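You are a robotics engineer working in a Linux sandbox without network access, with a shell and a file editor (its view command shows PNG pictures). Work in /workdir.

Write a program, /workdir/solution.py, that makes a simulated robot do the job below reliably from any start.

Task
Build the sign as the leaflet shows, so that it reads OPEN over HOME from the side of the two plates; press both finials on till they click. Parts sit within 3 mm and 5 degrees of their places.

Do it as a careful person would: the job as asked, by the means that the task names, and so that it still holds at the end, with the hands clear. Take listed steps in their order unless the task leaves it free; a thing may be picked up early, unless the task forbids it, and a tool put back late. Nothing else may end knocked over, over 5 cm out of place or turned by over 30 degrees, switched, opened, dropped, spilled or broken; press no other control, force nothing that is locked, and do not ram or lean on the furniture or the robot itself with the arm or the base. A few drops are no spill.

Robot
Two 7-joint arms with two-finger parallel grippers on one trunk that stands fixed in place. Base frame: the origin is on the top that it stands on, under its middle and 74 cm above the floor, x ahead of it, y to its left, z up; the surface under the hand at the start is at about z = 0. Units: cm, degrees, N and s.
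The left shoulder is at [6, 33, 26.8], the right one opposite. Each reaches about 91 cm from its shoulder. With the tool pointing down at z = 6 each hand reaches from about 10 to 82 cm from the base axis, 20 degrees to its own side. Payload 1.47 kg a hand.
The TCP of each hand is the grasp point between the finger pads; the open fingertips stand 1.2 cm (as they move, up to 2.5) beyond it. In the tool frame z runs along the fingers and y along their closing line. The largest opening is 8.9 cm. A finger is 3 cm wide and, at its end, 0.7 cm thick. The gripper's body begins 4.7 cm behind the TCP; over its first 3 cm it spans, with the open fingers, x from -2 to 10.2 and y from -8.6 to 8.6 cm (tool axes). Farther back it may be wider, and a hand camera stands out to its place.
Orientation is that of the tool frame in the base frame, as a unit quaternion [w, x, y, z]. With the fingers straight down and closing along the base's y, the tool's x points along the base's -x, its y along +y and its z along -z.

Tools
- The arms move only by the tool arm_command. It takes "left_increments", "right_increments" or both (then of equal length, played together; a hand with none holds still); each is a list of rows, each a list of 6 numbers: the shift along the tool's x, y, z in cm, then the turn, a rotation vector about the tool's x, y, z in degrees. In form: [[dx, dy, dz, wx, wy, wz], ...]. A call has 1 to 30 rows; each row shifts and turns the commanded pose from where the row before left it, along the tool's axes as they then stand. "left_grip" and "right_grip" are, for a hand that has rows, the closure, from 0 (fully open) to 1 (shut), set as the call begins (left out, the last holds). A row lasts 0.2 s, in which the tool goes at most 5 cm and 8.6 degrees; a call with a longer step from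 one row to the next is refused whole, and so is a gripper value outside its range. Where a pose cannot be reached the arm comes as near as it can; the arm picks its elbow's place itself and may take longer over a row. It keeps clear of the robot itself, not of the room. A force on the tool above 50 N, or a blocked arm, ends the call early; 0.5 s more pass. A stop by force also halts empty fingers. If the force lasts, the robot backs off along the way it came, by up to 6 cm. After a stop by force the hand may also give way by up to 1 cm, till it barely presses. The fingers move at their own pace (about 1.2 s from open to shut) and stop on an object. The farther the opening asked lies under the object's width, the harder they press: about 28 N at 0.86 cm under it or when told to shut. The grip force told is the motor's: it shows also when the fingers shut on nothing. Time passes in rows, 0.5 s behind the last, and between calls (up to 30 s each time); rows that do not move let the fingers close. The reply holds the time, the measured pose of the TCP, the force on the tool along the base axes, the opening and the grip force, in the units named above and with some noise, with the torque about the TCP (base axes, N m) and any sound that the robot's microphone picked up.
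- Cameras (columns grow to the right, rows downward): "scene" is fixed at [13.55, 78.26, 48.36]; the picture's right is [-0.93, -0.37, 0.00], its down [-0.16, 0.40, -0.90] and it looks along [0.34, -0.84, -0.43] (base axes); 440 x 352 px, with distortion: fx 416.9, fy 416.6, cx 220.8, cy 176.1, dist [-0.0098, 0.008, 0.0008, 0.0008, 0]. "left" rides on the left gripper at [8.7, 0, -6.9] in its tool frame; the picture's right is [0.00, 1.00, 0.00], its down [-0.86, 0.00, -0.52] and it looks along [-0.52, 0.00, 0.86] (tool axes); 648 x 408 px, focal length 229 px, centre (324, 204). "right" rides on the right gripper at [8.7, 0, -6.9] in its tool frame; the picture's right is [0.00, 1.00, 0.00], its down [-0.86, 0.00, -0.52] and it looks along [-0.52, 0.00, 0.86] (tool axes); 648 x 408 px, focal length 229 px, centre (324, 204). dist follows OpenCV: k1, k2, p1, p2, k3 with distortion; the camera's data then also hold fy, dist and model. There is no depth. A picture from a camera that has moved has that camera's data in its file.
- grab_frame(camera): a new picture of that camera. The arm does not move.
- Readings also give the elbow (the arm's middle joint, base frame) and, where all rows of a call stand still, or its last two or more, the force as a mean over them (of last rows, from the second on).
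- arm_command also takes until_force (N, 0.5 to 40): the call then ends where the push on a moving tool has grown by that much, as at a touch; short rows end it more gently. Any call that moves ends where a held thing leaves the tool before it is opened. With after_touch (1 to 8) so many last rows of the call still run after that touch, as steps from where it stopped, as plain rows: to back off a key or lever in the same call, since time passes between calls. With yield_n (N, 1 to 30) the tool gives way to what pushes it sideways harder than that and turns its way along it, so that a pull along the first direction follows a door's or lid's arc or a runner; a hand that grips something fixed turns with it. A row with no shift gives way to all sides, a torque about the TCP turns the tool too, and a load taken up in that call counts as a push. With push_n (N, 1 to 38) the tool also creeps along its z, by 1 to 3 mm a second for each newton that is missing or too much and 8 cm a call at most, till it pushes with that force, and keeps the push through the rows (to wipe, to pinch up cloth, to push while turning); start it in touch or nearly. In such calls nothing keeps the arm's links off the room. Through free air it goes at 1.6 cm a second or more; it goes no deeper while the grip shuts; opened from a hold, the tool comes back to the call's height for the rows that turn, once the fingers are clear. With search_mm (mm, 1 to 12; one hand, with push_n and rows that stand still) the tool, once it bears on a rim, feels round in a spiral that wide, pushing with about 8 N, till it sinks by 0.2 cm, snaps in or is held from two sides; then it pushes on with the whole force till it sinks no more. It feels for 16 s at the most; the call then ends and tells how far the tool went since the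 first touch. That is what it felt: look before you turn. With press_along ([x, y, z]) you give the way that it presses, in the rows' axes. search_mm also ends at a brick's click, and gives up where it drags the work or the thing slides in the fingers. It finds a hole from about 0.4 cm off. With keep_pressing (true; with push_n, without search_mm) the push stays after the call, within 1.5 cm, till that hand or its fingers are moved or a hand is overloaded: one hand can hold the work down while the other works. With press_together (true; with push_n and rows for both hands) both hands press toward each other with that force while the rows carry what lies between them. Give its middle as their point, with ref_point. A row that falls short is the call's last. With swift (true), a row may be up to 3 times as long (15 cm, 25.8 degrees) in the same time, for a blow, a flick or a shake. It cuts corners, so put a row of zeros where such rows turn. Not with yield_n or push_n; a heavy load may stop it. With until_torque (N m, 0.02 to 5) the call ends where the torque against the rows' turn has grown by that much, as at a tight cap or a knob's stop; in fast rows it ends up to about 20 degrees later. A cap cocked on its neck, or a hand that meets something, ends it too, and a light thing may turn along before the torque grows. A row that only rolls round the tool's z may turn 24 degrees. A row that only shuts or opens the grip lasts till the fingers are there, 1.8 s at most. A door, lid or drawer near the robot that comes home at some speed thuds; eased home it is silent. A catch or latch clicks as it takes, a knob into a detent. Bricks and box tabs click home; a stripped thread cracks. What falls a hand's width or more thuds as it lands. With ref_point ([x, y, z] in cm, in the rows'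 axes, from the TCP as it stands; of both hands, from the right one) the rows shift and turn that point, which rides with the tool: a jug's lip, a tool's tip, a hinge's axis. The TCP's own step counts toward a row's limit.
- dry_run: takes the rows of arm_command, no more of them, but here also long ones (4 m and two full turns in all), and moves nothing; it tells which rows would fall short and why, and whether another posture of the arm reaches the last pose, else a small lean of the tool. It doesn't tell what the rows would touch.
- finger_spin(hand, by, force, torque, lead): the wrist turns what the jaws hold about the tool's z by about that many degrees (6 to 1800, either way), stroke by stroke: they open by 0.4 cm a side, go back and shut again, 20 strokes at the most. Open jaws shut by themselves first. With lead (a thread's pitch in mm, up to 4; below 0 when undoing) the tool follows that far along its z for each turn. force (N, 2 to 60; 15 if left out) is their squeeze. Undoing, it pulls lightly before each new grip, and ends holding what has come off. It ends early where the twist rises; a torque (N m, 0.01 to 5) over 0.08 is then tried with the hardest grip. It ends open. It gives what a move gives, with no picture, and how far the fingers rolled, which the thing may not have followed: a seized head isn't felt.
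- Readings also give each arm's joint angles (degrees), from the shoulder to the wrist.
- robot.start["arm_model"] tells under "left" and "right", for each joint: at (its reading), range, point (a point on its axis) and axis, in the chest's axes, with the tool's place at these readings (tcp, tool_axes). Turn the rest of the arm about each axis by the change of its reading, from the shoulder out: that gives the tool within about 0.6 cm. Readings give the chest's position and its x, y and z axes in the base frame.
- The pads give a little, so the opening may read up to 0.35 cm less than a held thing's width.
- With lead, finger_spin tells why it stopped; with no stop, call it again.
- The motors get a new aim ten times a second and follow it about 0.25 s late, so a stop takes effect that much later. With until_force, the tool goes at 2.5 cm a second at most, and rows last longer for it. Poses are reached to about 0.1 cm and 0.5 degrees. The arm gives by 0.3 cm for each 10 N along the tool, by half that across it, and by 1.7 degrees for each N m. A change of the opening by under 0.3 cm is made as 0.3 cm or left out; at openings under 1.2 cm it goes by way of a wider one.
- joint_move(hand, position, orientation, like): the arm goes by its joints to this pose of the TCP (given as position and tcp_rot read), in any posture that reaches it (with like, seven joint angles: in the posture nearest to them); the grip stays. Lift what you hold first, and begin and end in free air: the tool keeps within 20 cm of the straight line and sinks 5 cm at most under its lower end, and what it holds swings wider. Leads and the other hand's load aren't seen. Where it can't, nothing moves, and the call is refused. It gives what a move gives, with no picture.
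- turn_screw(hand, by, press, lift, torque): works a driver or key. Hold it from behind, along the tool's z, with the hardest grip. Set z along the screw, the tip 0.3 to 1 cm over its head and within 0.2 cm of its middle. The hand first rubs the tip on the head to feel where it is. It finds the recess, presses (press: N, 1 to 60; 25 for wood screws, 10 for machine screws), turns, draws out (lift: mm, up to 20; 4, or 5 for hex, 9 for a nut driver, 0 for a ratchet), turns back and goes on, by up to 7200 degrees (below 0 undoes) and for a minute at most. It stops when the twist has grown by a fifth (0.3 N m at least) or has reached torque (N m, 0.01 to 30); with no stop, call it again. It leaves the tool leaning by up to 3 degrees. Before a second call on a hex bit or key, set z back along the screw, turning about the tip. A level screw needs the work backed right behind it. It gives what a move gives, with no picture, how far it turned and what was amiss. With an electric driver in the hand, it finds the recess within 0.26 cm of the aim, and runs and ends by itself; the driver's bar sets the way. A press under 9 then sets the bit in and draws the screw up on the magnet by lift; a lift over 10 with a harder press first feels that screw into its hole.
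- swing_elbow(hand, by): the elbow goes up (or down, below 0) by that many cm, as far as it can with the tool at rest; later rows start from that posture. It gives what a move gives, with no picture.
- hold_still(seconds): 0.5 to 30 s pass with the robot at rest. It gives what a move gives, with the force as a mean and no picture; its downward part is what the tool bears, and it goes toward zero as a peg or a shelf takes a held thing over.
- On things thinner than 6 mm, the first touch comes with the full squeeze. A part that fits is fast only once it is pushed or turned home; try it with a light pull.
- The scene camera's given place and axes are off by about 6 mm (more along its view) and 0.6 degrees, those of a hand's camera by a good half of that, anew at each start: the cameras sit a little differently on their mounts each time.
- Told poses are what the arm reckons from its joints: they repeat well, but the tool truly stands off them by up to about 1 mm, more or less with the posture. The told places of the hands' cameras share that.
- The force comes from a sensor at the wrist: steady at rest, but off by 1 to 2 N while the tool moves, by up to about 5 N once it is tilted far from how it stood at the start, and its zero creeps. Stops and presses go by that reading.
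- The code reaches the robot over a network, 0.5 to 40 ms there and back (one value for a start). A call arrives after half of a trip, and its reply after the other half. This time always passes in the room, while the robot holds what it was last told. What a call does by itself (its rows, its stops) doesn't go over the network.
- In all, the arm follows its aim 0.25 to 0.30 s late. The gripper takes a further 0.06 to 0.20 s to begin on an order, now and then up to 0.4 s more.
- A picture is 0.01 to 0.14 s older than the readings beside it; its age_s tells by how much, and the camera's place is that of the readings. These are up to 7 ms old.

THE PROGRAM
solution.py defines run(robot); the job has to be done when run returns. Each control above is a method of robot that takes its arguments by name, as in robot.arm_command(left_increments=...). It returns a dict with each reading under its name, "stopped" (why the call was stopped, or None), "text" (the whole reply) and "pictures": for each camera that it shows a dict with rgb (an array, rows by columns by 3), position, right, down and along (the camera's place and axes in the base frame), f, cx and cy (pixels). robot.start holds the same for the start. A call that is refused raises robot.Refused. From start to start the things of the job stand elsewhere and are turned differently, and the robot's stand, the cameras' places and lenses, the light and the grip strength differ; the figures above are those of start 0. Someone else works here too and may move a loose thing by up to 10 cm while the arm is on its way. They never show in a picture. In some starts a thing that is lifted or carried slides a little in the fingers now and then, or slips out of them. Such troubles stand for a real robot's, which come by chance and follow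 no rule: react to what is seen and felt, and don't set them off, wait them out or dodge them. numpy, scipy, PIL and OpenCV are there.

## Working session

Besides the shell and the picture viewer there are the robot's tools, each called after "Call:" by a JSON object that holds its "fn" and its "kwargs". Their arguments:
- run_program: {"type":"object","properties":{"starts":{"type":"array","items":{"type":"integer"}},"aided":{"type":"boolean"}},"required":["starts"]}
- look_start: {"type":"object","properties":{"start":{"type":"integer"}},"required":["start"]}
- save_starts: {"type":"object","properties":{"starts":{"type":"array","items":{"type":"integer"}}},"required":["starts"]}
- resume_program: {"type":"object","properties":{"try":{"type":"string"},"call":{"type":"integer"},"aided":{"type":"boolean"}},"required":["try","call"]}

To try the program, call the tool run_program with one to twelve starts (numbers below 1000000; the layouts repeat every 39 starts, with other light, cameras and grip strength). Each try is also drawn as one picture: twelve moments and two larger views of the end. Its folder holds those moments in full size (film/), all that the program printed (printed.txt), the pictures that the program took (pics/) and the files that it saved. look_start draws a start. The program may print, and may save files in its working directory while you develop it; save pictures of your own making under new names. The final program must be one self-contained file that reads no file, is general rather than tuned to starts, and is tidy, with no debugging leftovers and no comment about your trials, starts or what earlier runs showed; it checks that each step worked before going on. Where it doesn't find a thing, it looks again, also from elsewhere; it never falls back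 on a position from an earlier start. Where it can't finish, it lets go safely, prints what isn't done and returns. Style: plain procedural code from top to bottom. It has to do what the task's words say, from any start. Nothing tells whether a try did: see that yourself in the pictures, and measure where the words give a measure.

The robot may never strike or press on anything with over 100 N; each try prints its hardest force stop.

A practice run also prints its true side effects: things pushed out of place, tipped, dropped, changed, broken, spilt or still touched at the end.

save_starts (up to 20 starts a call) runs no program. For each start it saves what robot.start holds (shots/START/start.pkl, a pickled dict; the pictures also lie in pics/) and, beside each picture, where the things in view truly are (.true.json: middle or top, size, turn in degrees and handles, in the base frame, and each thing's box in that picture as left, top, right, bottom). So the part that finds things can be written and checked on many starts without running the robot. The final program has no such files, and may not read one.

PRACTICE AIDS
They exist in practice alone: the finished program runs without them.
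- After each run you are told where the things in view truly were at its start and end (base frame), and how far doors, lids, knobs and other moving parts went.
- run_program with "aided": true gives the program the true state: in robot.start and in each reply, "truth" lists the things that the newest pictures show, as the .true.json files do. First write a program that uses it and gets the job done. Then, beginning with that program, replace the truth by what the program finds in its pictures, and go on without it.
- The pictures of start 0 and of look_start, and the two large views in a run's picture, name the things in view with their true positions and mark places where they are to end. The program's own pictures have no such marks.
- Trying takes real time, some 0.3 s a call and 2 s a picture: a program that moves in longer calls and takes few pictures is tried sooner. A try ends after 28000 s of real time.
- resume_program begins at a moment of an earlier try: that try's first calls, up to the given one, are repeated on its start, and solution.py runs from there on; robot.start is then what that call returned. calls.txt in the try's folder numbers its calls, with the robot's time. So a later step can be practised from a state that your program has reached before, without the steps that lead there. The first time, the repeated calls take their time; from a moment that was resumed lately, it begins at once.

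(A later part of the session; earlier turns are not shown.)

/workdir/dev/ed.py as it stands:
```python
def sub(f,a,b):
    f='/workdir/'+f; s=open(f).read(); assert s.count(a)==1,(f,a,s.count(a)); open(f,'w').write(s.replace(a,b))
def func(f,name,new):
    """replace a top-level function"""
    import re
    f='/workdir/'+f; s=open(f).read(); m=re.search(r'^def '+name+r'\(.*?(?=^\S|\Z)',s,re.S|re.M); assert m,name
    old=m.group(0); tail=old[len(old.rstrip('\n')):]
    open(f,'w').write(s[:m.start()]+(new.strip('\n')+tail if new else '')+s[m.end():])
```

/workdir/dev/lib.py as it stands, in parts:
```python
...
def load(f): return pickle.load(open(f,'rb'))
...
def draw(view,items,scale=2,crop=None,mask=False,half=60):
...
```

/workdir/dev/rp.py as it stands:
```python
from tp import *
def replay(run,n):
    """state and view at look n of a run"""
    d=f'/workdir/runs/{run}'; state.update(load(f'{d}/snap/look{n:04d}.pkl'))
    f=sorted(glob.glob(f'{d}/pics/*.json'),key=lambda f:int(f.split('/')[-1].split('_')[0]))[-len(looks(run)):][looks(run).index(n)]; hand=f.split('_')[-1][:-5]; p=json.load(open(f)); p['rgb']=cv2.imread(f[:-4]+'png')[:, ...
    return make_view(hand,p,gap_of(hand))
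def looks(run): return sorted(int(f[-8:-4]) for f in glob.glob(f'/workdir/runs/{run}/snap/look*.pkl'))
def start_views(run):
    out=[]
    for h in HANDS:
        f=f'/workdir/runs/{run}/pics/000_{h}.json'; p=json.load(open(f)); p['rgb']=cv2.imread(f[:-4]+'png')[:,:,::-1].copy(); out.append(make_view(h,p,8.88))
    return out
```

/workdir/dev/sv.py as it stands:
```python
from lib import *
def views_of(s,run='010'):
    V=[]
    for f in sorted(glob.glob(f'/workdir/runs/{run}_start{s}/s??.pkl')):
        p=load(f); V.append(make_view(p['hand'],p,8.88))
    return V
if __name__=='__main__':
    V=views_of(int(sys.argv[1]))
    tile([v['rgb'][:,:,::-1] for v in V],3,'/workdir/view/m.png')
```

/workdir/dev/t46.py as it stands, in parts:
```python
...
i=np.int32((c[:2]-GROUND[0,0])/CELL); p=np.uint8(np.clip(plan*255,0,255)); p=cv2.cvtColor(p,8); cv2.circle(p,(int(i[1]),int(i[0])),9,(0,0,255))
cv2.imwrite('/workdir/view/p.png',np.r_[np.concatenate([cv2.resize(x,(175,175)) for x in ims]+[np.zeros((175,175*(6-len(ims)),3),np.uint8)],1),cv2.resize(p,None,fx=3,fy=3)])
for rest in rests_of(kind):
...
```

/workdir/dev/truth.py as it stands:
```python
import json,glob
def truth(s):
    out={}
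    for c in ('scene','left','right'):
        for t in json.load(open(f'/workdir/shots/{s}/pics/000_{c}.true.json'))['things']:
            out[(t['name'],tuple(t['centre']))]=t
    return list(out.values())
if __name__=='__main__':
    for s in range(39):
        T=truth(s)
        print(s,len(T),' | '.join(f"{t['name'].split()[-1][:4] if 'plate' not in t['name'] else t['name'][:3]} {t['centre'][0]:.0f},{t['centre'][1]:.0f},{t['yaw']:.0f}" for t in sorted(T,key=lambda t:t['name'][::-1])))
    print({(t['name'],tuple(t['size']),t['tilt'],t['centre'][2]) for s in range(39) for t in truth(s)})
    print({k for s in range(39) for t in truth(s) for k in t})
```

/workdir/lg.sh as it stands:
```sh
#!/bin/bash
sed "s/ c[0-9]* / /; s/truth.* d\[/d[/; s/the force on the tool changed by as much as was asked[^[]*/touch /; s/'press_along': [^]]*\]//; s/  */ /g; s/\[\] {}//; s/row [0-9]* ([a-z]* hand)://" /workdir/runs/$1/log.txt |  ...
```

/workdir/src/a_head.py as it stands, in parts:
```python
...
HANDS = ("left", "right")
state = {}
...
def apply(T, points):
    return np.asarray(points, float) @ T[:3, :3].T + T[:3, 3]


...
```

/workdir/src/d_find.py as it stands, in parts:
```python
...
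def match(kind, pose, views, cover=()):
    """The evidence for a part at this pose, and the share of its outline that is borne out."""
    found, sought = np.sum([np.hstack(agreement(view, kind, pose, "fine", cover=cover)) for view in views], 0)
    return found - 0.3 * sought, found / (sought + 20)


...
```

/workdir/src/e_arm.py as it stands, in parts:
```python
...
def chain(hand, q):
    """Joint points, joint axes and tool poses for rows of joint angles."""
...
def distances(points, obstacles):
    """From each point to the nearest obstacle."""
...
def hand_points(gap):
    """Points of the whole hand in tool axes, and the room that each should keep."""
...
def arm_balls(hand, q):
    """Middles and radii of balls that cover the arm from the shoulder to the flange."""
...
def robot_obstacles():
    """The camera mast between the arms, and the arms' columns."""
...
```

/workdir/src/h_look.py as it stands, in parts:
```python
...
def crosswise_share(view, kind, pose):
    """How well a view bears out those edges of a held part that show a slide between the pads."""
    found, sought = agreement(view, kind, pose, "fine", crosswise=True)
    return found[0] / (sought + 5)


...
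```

```bash
cd /workdir/dev && cat > t49.py <<'EOF'
from tp import *
state.update(load('/workdir/runs/030_start62/snap/end.pkl'))
for f in sorted(glob.glob('/workdir/runs/0[23]*/calls.pkl')):
    for n,(k,a,r,_) in enumerate(load(f)):
        for h in HANDS:
            m=r.get(h+' hand out of reach, approached as far as the arm can')
            if m and "robot's body" in m:
                q=np.array(r[h+'_joint angles']); T=chain(h,q)[2][0]; g=r[h+'_finger_gap']; P=hand_points(round(g,1))[0]; W=apply(T,P)
                ob=robot_obstacles(); d=np.array([distances(W,[o]) for o in ob]); i,j=np.unravel_index(d.argmin(),d.shape)
                mid,rad=arm_balls(h,q); da=np.array([distances(mid[0,4:],[o])-rad[4:] for o in ob])
                print(f[14:25],n+1,h[0],T[:3,3].round(1),'gap',g,'ob',i,f'd {d.min():.1f} at tool',P[j].round(1),'z %.0f'%W[j,2],'arm',da.min().round(1),np.unravel_index(da.argmin(),da.shape),m[-32:-16])
EOF
python3 t49.py | head -40; grep -h -A12 "dry_run" /workdir/runs/00*/printed.txt | head -20
```

```text
026_start62 120 l [-0.7 23.5  7.7] gap 2.76 ob 3 d 3.4 at tool [-1.6  2.1  2.5] z 7 arm 10.3 (3, 4) short by 0.5 cm 
026_start62 138 l [-0.7 23.5  7.7] gap 2.76 ob 3 d 3.4 at tool [-1.6  2.1  2.5] z 7 arm 10.4 (3, 4) short by 0.5 cm 
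026_start62 156 l [-0.7 23.5  7.7] gap 2.81 ob 3 d 3.4 at tool [-1.6  2.1  2.5] z 7 arm 10.4 (3, 4) short by 0.5 cm 
026_start62 174 l [-0.8 23.5  7.7] gap 2.76 ob 3 d 3.4 at tool [-1.6  2.1  2.5] z 7 arm 10.4 (3, 4) short by 0.6 cm 
026_start62 192 l [-0.7 23.6  7.7] gap 2.72 ob 3 d 3.4 at tool [-1.6  2.   2.5] z 7 arm 10.3 (3, 4) short by 0.5 cm 
026_start62 210 l [-0.7 23.6  7.7] gap 2.81 ob 3 d 3.4 at tool [-1.6  2.1  2.5] z 7 arm 10.4 (3, 4) short by 0.5 cm 
026_start62 228 l [-0.8 23.5  7.8] gap 2.81 ob 3 d 3.4 at tool [-1.6  2.1  2.5] z 7 arm 10.4 (3, 4) short by 0.5 cm 
026_start62 249 l [-0.8 23.5  7.7] gap 2.76 ob 3 d 3.4 at tool [-1.6  2.1  2.5] z 7 arm 10.4 (3, 4) short by 0.5 cm 
026_start62 267 l [-0.7 23.6  7.8] gap 2.72 ob 3 d 3.4 at tool [-1.6  2.   2.5] z 7 arm 10.3 (3, 4) short by 0.5 cm 
026_start62 285 l [-0.8 23.6  7.7] gap 2.72 ob 3 d 3.4 at tool [-1.6  2.   2.5] z 7 arm 10.4 (3, 4) short by 0.5 cm 
030_start61 478 r [ 3.3 -7.7  7.1] gap 5.57 ob 0 d 0.5 at tool [-1.6  4.2  1.2] z 6 arm 2.8 (2, 8) short by 0.6 cm 
030_start62 131 l [-0.7 23.6  8.1] gap 2.76 ob 3 d 3.3 at tool [-1.6  2.1  2.5] z 7 arm 10.4 (3, 4) short by 1.0 cm 
030_start62 147 l [ 0.5 23.9 11. ] gap 2.76 ob 3 d 2.4 at tool [-1.6  2.1  2.5] z 10 arm 10.3 (3, 4) short by 0.8 cm 
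030_start62 165 l [ 1.6 22.5  7.2] gap 5.6 ob 3 d 2.4 at tool [-1.6 -3.5  2.2] z 7 arm 4.7 (2, 6) short by 0.5 cm 
030_start62 181 l [ 0.6 24.  11.2] gap 2.72 ob 3 d 2.5 at tool [-1.6  2.8  1.5] z 11 arm 7.0 (3, 4) short by 1.0 cm 
030_start62 202 r [ 1.7 22.5  7.5] gap 5.55 ob 3 d 2.4 at tool [-1.6 -3.4  2.2] z 7 arm 3.9 (2, 4) short by 0.8 cm 
030_start62 222 l [ 1.2 23.  15.2] gap 5.55 ob 3 d 2.1 at tool [-1.6 -3.4  2.2] z 15 arm 5.8 (2, 6) short by 1.2 cm 
030_start62 224 l [ 1.2 23.  15.2] gap 5.55 ob 3 d 2.1 at tool [-1.6 -3.4  2.2] z 15 arm 5.8 (2, 6) short by 1.1 cm 
030_start62 243 r [ 1.4 22.7  6.1] gap 5.55 ob 3 d 2.5 at tool [-1.6 -3.4  2.2] z 5 arm 6.9 (2, 5) short by 0.9 cm 
030_start62 299 r [ 2.8 22.9 15.2] gap 5.55 ob 3 d 1.9 at tool [-1.6 -3.4  2.2] z 15 arm 3.7 (2, 4) short by 0.6 cm 
030_start62 301 r [ 2.8 22.9 15.1] gap 5.55 ob 3 d 1.9 at tool [-1.6 -3.4  2.2] z 15 arm 3.6 (2, 4) short by 1.0 cm 
030_start62 328 r [ 1.7 22.6  7.3] gap 5.55 ob 3 d 2.4 at tool [1.6 3.4 2.2] z 7 arm 3.2 (1, 5) short by 0.6 cm 
```

```bash
cd /workdir && ./lg.sh 030_start65 130 | awk '$1<345' | grep -E "STEP|DROP|LOST|locate .*m[12]|move_over|shut_in|clear|False|travel|vanished" | grep -v note_touch | uniq -f2 | head -60; ./lg.sh 030_start65 170 | awk '$1>=427 && $1<=466' | cut -d' ' -f1,3- | uniq -f1;  ./lg.sh 030_start65 170 | awk '$1>=520 && $1<=552' | cut -d' ' -f1,3- | uniq -f1
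```

```text
34 t85 === STEP 1 H
60 t147 === STEP 2 O
93 t217 === STEP 3 M
122 t276 === STEP 4 E
152 t357 === STEP 5 post
173 t435 feel_in False
194 t494 put_down False
210 t527 locate 4v m1 post MISSING
210 t527 locate 4v m2 post[41.2 10.8 3.1][ 0. -0. 86.]0.61/11< post 0.1 tilt 0>
212 t552 locate 5v m2 post[41.2 10.8 3. ][ 0. -0. -4.]0.61/1< post 0.1 tilt 0>
239 t613 locate 17v m1 post MISSING
239 t613 locate 17v m2 post[41.2 10.8 3. ][ 0. -0. -4.]0.61/1< post 0.1 tilt 0>
243 t649 locate 18v m2 post[41.2 10.8 3. ][ 0. -0. -4.]0.57/5< post 0.1 tilt 0>
268 t714 locate 30v m1 post MISSING
268 t714 locate 30v m2 post[41.2 10.8 3. ][ 0. -0. 86.]0.57/7< post 0.1 tilt 0>
273 t755 locate 31v m2 post[41.2 10.8 3. ][ 0. -0. 86.]0.61/11< post 0.1 tilt 0>
273 t755 find_again ['post'] False near [38.38 10.85 10.96] fallen 1
299 t830 === STEP 6 post
327 t885 locate 12v m1 post[42.5 16.9 0.9][-126. 3. 126.]0.70/522< post 0.0 tilt 90>
330 t897 locate 13v m1 post[42.5 16.9 0.9][-126. 2. 126.]0.69/542< post 0.0 tilt 90>
427 see_sign 0.83 of 922 [-0.01 0.02 -0.1 ][0. 0. 0.1]
427 sits True finial 0.83 [ 0.03 -0. -0.01][-0.2 0.3 0. ] d[0.2 0.1 0.1] yaw 179.0 tilt 0
427 confirm finial True
427 === STEP 9 finial
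427 plan_carry finial right cost 8.7 grip [-1.38 0. 2.17][-0. 95. -0.] out [0. 0. 8.]
433 still_there False finial 0.31 [ 28.7 -25.55 1.15] d[-0.27 -0.44 0. ] yaw -124.0 tilt 85
443 locate 4v m0 finial[ 27.5 -27.1 1.2]0.70/185
443 find_again ['finial'] True near [ 29.47 -27.06 1.3 ] fallen 0
443 take finial False
443 plan_carry finial right cost 9.1 grip [-1.42 0. 3.02][ -0. 155. -0.] out [0. 0. 8.]
448 still_there True finial 0.77 [ 27.61 -27.15 1.15] d[-0.03 0.14 0. ] yaw -124.0 tilt 85
450 still_there True finial 0.80 [ 27.6 -27.15 1.15] d[-0.02 0.14 0. ] yaw -124.0 tilt 85
452 still_there True finial 0.77 [ 27.59 -27.14 1.15] d[-0.02 0.12 0. ] yaw -124.0 tilt 85
454 arm_command r {} stop:  the held thing left the tool; the commanded pose is now the [30.42, -27.85, 10.87] F [-0.8, -3.5, -0.2] gap 0.0 [] {'stopped in row 6 (r
454 holding LOST finial gap 0.0 at [ 30.37 -27.93 10.81]
465 locate 4v m1 finial[ 28.9 -30. 1.2][-0. 85. 0.]0.61/134<inial 0.1 tilt 86>
520 see_held 0.57 moved [-0.06 0. -0.01][-0. -0. -0.] d[ 0.15 0.05 -0.04] yaw -40.0 tilt 0
520 take O True
523 see_held 0.58 moved [0.05 0. 0.54][-0.1 -0. -0. ] SLID d[0.04 0.23 0.09] yaw 89.0 tilt 3
523 see_sign 0.86 of 948 [ 0.02 0.05 -0.06][ 0.1 0.2 -0. ]
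524 arm_command r {'until_force': 5} stop: None [40.22, 6.33, 21.51] F [0.9, -1.0, 1.7] gap 1.4 
525 see_held 0.51 moved [0. 0. 0.][-0. -0. -0.] d[0.06 0.25 0.07] yaw 89.0 tilt 3
525 see_sign 0.83 of 990 [ 0.03 -0.01 -0.07][0.2 0.1 0. ]
526 arm_command r {'until_force': 5} stop: None [40.21, 6.41, 20.57] F [1.1, -0.8, 1.7] gap 1.4 
527 see_held 0.57 moved [-0.09 0.01 0.08][-0.1 3.9 0. ] SLID d[0.11 0.63 0.16] yaw 89.0 tilt 3
527 see_sign 0.80 of 920 [ 0.03 -0.03 -0.07][0.2 0.1 0. ]
528 arm_command r {'until_force': 5} stop: None [40.19, 7.0, 20.28] F [0.9, -1.0, 3.6] gap 1.4 
529 arm_command r {'until_force': 5} stop:  touch [40.2, 7.01, 20.28] F [1.3, -1.5, 2.9] gap 1.4 [] {'stopped in row 4 (right hand)': "the force on the tool changed
529 above [-0.02 0.03 1.72]
529 note_touch False
529 above [-0.02 0.03 1.72]
530 arm_command r {'push_n': 8, 'search_mm': 3, } stop: None [40.28, 7.16, 20.06] F [0.8, -2.9, 10.7] gap 1.4 [] {'the right tool went since the first touch': [0.02
530 above [0.06 0.18 1.5 ]
530 feel_in False
533 see_held 0.64 moved [ 0.39 0. -0.35][ 0. -0.1 -0. ] SLID d[0.07 0.2 0.05] yaw 90.0 tilt 2
533 see_sign 0.83 of 928 [ 0.06 0.01 -0.11][ 0.2 0.1 -0. ]
534 arm_command r {'until_force': 5} stop: None [40.16, 6.39, 21.3] F [1.3, -1.4, 1.7] gap 1.4 
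535 see_held 0.46 moved [0. 0. 0.][-0. 0. 0.] d[0.12 0.24 0.02] yaw 90.0 tilt 2
535 see_sign 0.80 of 924 [ 0.02 0.01 -0.07][0.3 0.1 0.1]
536 arm_command r {'until_force': 5} stop: None [40.18, 6.31, 20.46] F [1.3, -1.5, 1.8] gap 1.4 
537 see_held 0.45 moved [-0.39 -0.02 0.29][ 0. 0.1 -0.1] SLID d[0.12 0.69 0.11] yaw 90.0 tilt 2
537 see_sign 0.75 of 935 [ 0.04 -0.01 -0.08][0.3 0.1 0. ]
538 arm_command r {'until_force': 5} stop: None [40.27, 6.87, 20.12] F [1.3, -1.7, 1.8] gap 1.4 
539 arm_command r {'until_force': 5} stop:  touch [40.29, 6.9, 20.1] F [1.5, -1.3, 2.0] gap 1.4 [] {'stopped in row 4 (right hand)': "the force on the tool changed 
539 above [0.05 0.11 1.65]
539 note_touch False
539 above [0.05 0.11 1.65]
540 arm_command r {'push_n': 8, 'search_mm': 3, } stop: None [40.13, 6.77, 19.84] F [1.6, -1.3, 11.3] gap 1.4 [] {'the right tool went since the first touch': [-0.1
540 above [-0.11 -0.02 1.39]
540 feel_in False
543 see_held 0.75 moved [ 0.69 0.01 -0.64][-0. 3.8 0.1] SLID d[0.1 0.16 0.02] yaw 90.0 tilt 2
543 see_sign 0.79 of 927 [ 0.03 0. -0.13][ 0.2 0.1 -0.1]
544 arm_command r {'until_force': 5} stop: None [40.29, 6.32, 21.15] F [1.6, -1.3, 2.0] gap 1.4 
545 see_held 0.74 moved [-0. 0. 0.][ 0. 0. -0.] d[0.12 0.24 0.08] yaw 89.0 tilt 2
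545 see_sign 0.70 of 865 [ 0.02 -0.02 -0.14][0.2 0. 0.2]
546 arm_command r {'until_force': 5} stop: None [40.25, 6.32, 20.23] F [1.5, -1.6, 2.2] gap 1.4 
547 see_held 0.39 moved [ 0. -0. 0.][ 0. -0. 0.] d[0.15 0.21 0.06] yaw 90.0 tilt 2
547 see_sign 0.67 of 874 [ 0.02 0.01 -0.15][0.2 0. 0. ]
548 arm_command r {'until_force': 5} stop: None [40.26, 6.29, 19.89] F [1.3, -1.4, 1.9] gap 1.4 
549 arm_command r {'until_force': 5} stop:  touch [40.25, 6.35, 18.36] F [1.3, -1.9, 2.8] gap 1.4 [] {'stopped in row 11 (right hand)': "the force on the tool chang
549 above [0.02 0.07 0.17]
549 note_touch False
549 above [0.02 0.07 0.17]
549 feel_in True
```

```bash
cd /workdir && ./lg.sh 030_start65 200 | awk '$1>=152 && $1<=200' | cut -d' ' -f1,3- | uniq -f1 | grep -v "see_sign\|until_force': 5} stop: None\|stopovers"
```

```text
152 sits True E 0.67 [ 0. 0.01 -0.04][0.2 0.1 0.1] d[ 0.13 -0.04 -0.05] yaw -90.0 tilt 0
152 confirm E True
152 === STEP 5 post
152 plan_carry post right cost 4.0 grip [-2.29 -0. 8.22][ 0. 120. 0.] out [0. 0. 8.]
152 plan_carry post right cost 4.6 grip [-2.17 -0. 6.18][-142.8 -0. -109.6] out [0. 0. 8.]
155 still_there True post 0.81 [ 47.12 -21.85 0.9 ] d[ 0.07 0.14 -0. ] yaw 93.0 tilt 90
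157 still_there True post 0.79 [ 47.12 -21.87 0.9 ] d[ 0.05 0.15 -0. ] yaw 93.0 tilt 90
159 still_there True post 0.73 [ 47.17 -21.9 0.9 ] d[ 0.04 0.19 -0. ] yaw 93.0 tilt 90
162 see_held 0.60 moved [-0.03 0.02 0.05][-0.1 -0.4 0.2] d[0.06 0.15 0.02] yaw -156.0 tilt 90
162 take post True
166 see_held 0.75 moved [0.42 0. 0.01][ 0. -0.3 -0.1] SLID d[0.46 0.09 0.17] yaw 0.0 tilt 1
168 see_held 0.41 moved [0. 0. 0.][0. 0. 0.] d[0.43 0.06 0.18] yaw 0.0 tilt 1
170 see_held 0.76 moved [ 0.5 -0.02 -0.69][ 0.1 3.5 -0.2] SLID d[0.84 0.08 0.26] yaw 0.0 tilt 1
172 arm_command r {'until_force': 5} stop:  touch [38.43, 11.26, 11.24] F [-0.2, -2.3, 1.1] gap 1.79 [] {'stopped in row 5 (right hand)': "the force on the tool changed by as much as was asked; t
172 above [ 0.03 -0.01 1.31]
172 note_touch False
172 above [ 0.03 -0.01 1.31]
173 arm_command r {'push_n': 8, 'search_mm': 3, } stop: None [38.43, 11.48, 11.18] F [-2.2, -6.8, 10.9] gap 1.79 [] {'the right tool went since the first touch': [0.02, 0.18, -0.04]}
173 above [0.03 0.21 1.25]
173 feel_in False
176 see_held 0.76 moved [ 0.37 -0.08 -0.34][ 0.2 0.4 -0.5] SLID d[1.24 0.06 0.59] yaw 0.0 tilt 1
178 see_held 0.26 moved [0. 0. 0.][-0. -0. -0.] d[1.24 0.12 0.55] yaw -1.0 tilt 2
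180 see_held 0.32 moved [-0. 0. 0.][-0. -0. -0.] d[1.23 0.14 0.61] yaw -1.0 tilt 2
182 arm_command r {'until_force': 5} stop:  touch [38.83, 11.27, 11.2] F [0.0, -2.1, 0.5] gap 1.79 [] {'stopped in row 6 (right hand)': "the force on the tool changed by as much as was asked; the
182 above [0.02 0.02 1.14]
182 note_touch False
182 above [0.02 0.02 1.14]
183 arm_command r {'push_n': 8, 'search_mm': 3, } stop: None [38.66, 11.24, 11.09] F [1.6, -5.1, 9.4] gap 1.79 [] {'the right tool went since the first touch': [-0.17, -0.08, -0.11]}
183 above [-0.15 -0.01 1.03]
183 feel_in False
186 see_held 0.77 moved [ 0.29 -0.03 -0.48][ 0.1 2.4 -0.2] SLID d[1.46 0.04 0.67] yaw -1.0 tilt 1
188 see_held 0.30 moved [0. 0. 0.][-0. 0. 0.] d[1.48 0.13 0.72] yaw -1.0 tilt 3
190 see_held 0.30 moved [-0. 0. 0.][0. 0. 0.] d[1.49 0.03 0.74] yaw -1.0 tilt 3
192 arm_command r {'until_force': 5} stop:  touch [38.98, 11.28, 11.04] F [0.0, -2.5, 0.5] gap 1.79 [] {'stopped in row 7 (right hand)': "the force on the tool changed by as much as was asked; th
192 above [0.01 0.02 0.97]
192 note_touch False
192 above [0.01 0.02 0.97]
193 arm_command r {'push_n': 8, 'search_mm': 3, } stop: None [38.78, 10.95, 10.95] F [2.2, -3.6, 8.9] gap 1.79 [] {'the right tool went since the first touch': [-0.19, -0.39, -0.08]}
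193 above [-0.19 -0.31 0.88]
193 feel_in False
194 put_down False
195 arm_command r {'until_force': 3} stop:  touch [38.57, 10.92, 10.98] F [-0.1, -2.6, 1.0] gap 1.79 [] {'stopped in row 6 (right hand)': "the force on the tool changed by as much as was asked; t
```

```bash
cd /workdir/dev && cat > t50.py <<'EOF'
# held part: run, look after the lift (reference), looks...   green = pose at reference+, red = next belief
from rp import *
R=sys.argv[1]; ns=list(map(int,sys.argv[2:])); A=looks(R); ims=[]
replay(R,A[A.index(ns[0])+1]); ref=state['load']['pose']
for n in ns:
    replay(R,A[A.index(n)+1]); nxt=state['load']['pose'] if state['load'] else ref
    v=replay(R,n); k=state['load']['kind']; c=apply(v['tool']@ref,(0,0,2))
    a=draw(v,[],4,c,half=50).copy(); b=draw(v,[(k,v['tool']@ref)],4,c,half=50).copy(); d=draw(v,[(k,v['tool']@nxt)],4,c,half=50).copy()
    print(n,[round(crosswise_share(v,k,v['tool']@p),2) for p in (ref,nxt)],[round(match(k,v['tool']@p,[v])[1],2) for p in (ref,nxt)])
    ims.append(np.concatenate([cv2.resize(x,(300,300)) for x in (a,b,d)],0))
cv2.imwrite('/workdir/view/p.png',np.concatenate(ims,1))
EOF
python3 t50.py 030_start65 162 166 170 176
```

```text
162 [0.05, 0.05] [0.7, 0.7]
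166 [0.15, 0.41] [0.73, 0.72]
170 [0.04, 0.32] [0.7, 0.4]
176 [-0.01, 0.26] [0.68, 0.38]
```

View /workdir/view/p.png

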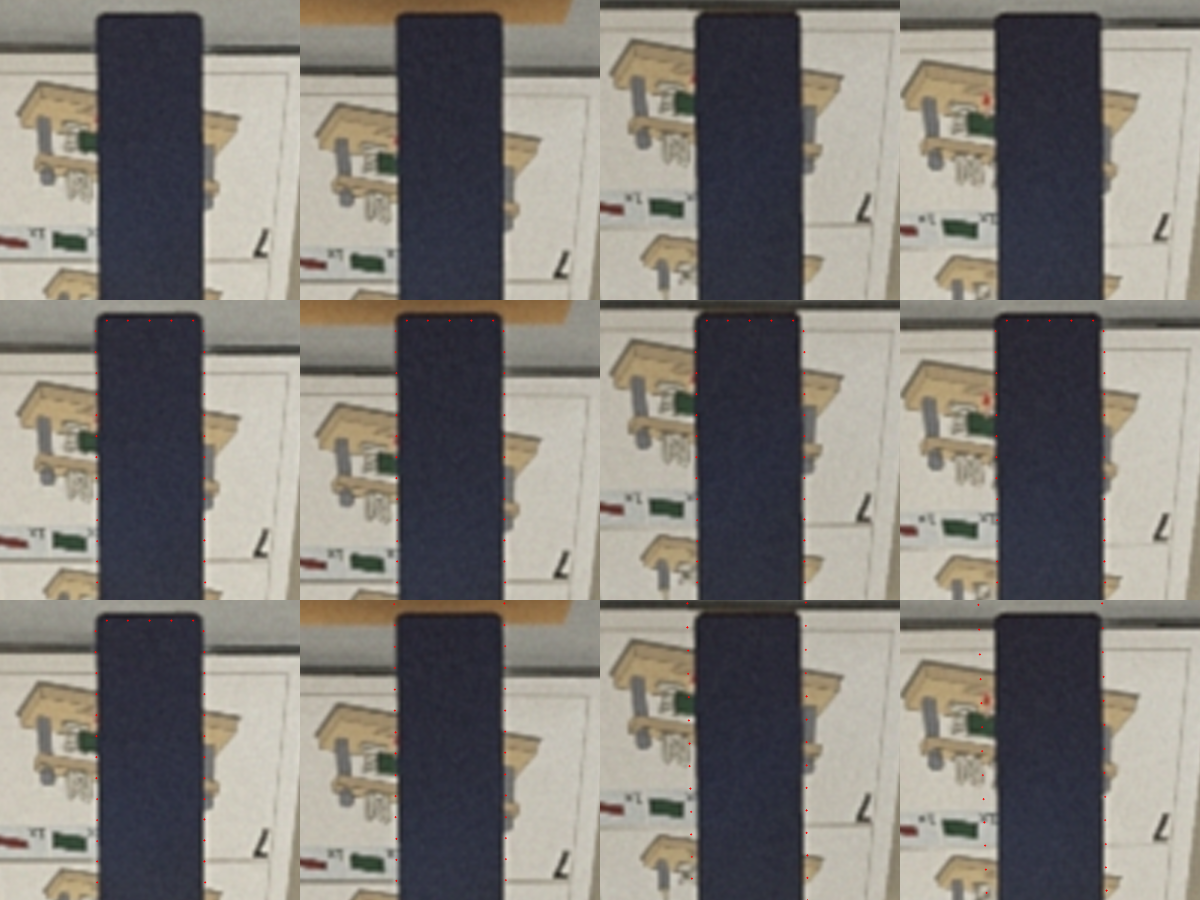

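```bash
cd /workdir/dev && python3 - <<'EOF'
from ed import *
s=open('rp.py').read()
s=s.replace("[-len(looks(run)):][looks(run).index(n)]","[3:][looks(run).index(n)]"); open('rp.py','w').write(s)
EOF
ls ../runs/030_start65/pics | head -12; ls ../runs/030_start65/pics/*.json | wc -l; ls ../runs/030_start65/snap/look* | wc -l;  ls ../runs/030_start67/pics/*.json | wc -l; ls ../runs/030_start67/snap/look* | wc -l; sed -n 1,8p ../runs/030_start67/calls.txt | cut -c1-100
```

```text
000_left.json
000_left.png
000_right.json
000_right.png
000_scene.json
000_scene.png
004_left.json
004_left.png
006_left.json
006_left.png
009_left.json
009_left.png
186
182
141
138
1 9.8 s joint_move
2 12.7 s joint_move
3 12.7 s grab_frame
4 13.9 s joint_move
5 16.5 s joint_move
6 18.5 s joint_move
7 20.5 s joint_move
8 20.6 s grab_frame
```

```bash
cd /workdir && ls && wc -l src/*.py && cat mk.sh && ls tries 2>/dev/null | tail -5
```

```text
__pycache__
dev
ev.sh
lg.sh
mk.sh
mkx.sh
pics
runs
shots
solution.py
src
src_bak3
src_bak4
src_bak5
start0
view
   75 src/a_head.py
  164 src/b_models.py
  201 src/c_vision.py
  302 src/d_find.py
  239 src/e_arm.py
  252 src/f_move.py
  217 src/g_plan.py
  261 src/h_look.py
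  369 src/i_job.py
 2080 total
#!/bin/bash
# usage: mk.sh [last step] [run dir, first step [end]] ; extra overrides in dev/extra.py
cd /workdir; cat src/*.py > solution.py; [ -s dev/extra.py ] && cat dev/extra.py >> solution.py; cat dev/hooks.py >> solution.py
echo "LAST = ${1:-99}" >> solution.py
if [ -n "$2" ]; then
 if [ -n "$4" ]; then c=$(grep " END" runs/$2/log.txt | cut -d' ' -f1); f=end; else c=$(grep "=== STEP $3 " runs/$2/log.txt | head -1 | cut -d' ' -f1); f=$(printf step%02d $3); fi
 python3 -c "print('FIRST, RESUME_CALL, RESUME =',$3,',',$c,',',repr(open('runs/$2/snap/$f.pkl','rb').read()))" >> solution.py; echo "resume call $c"
fi
python3 -m py_compile solution.py
```

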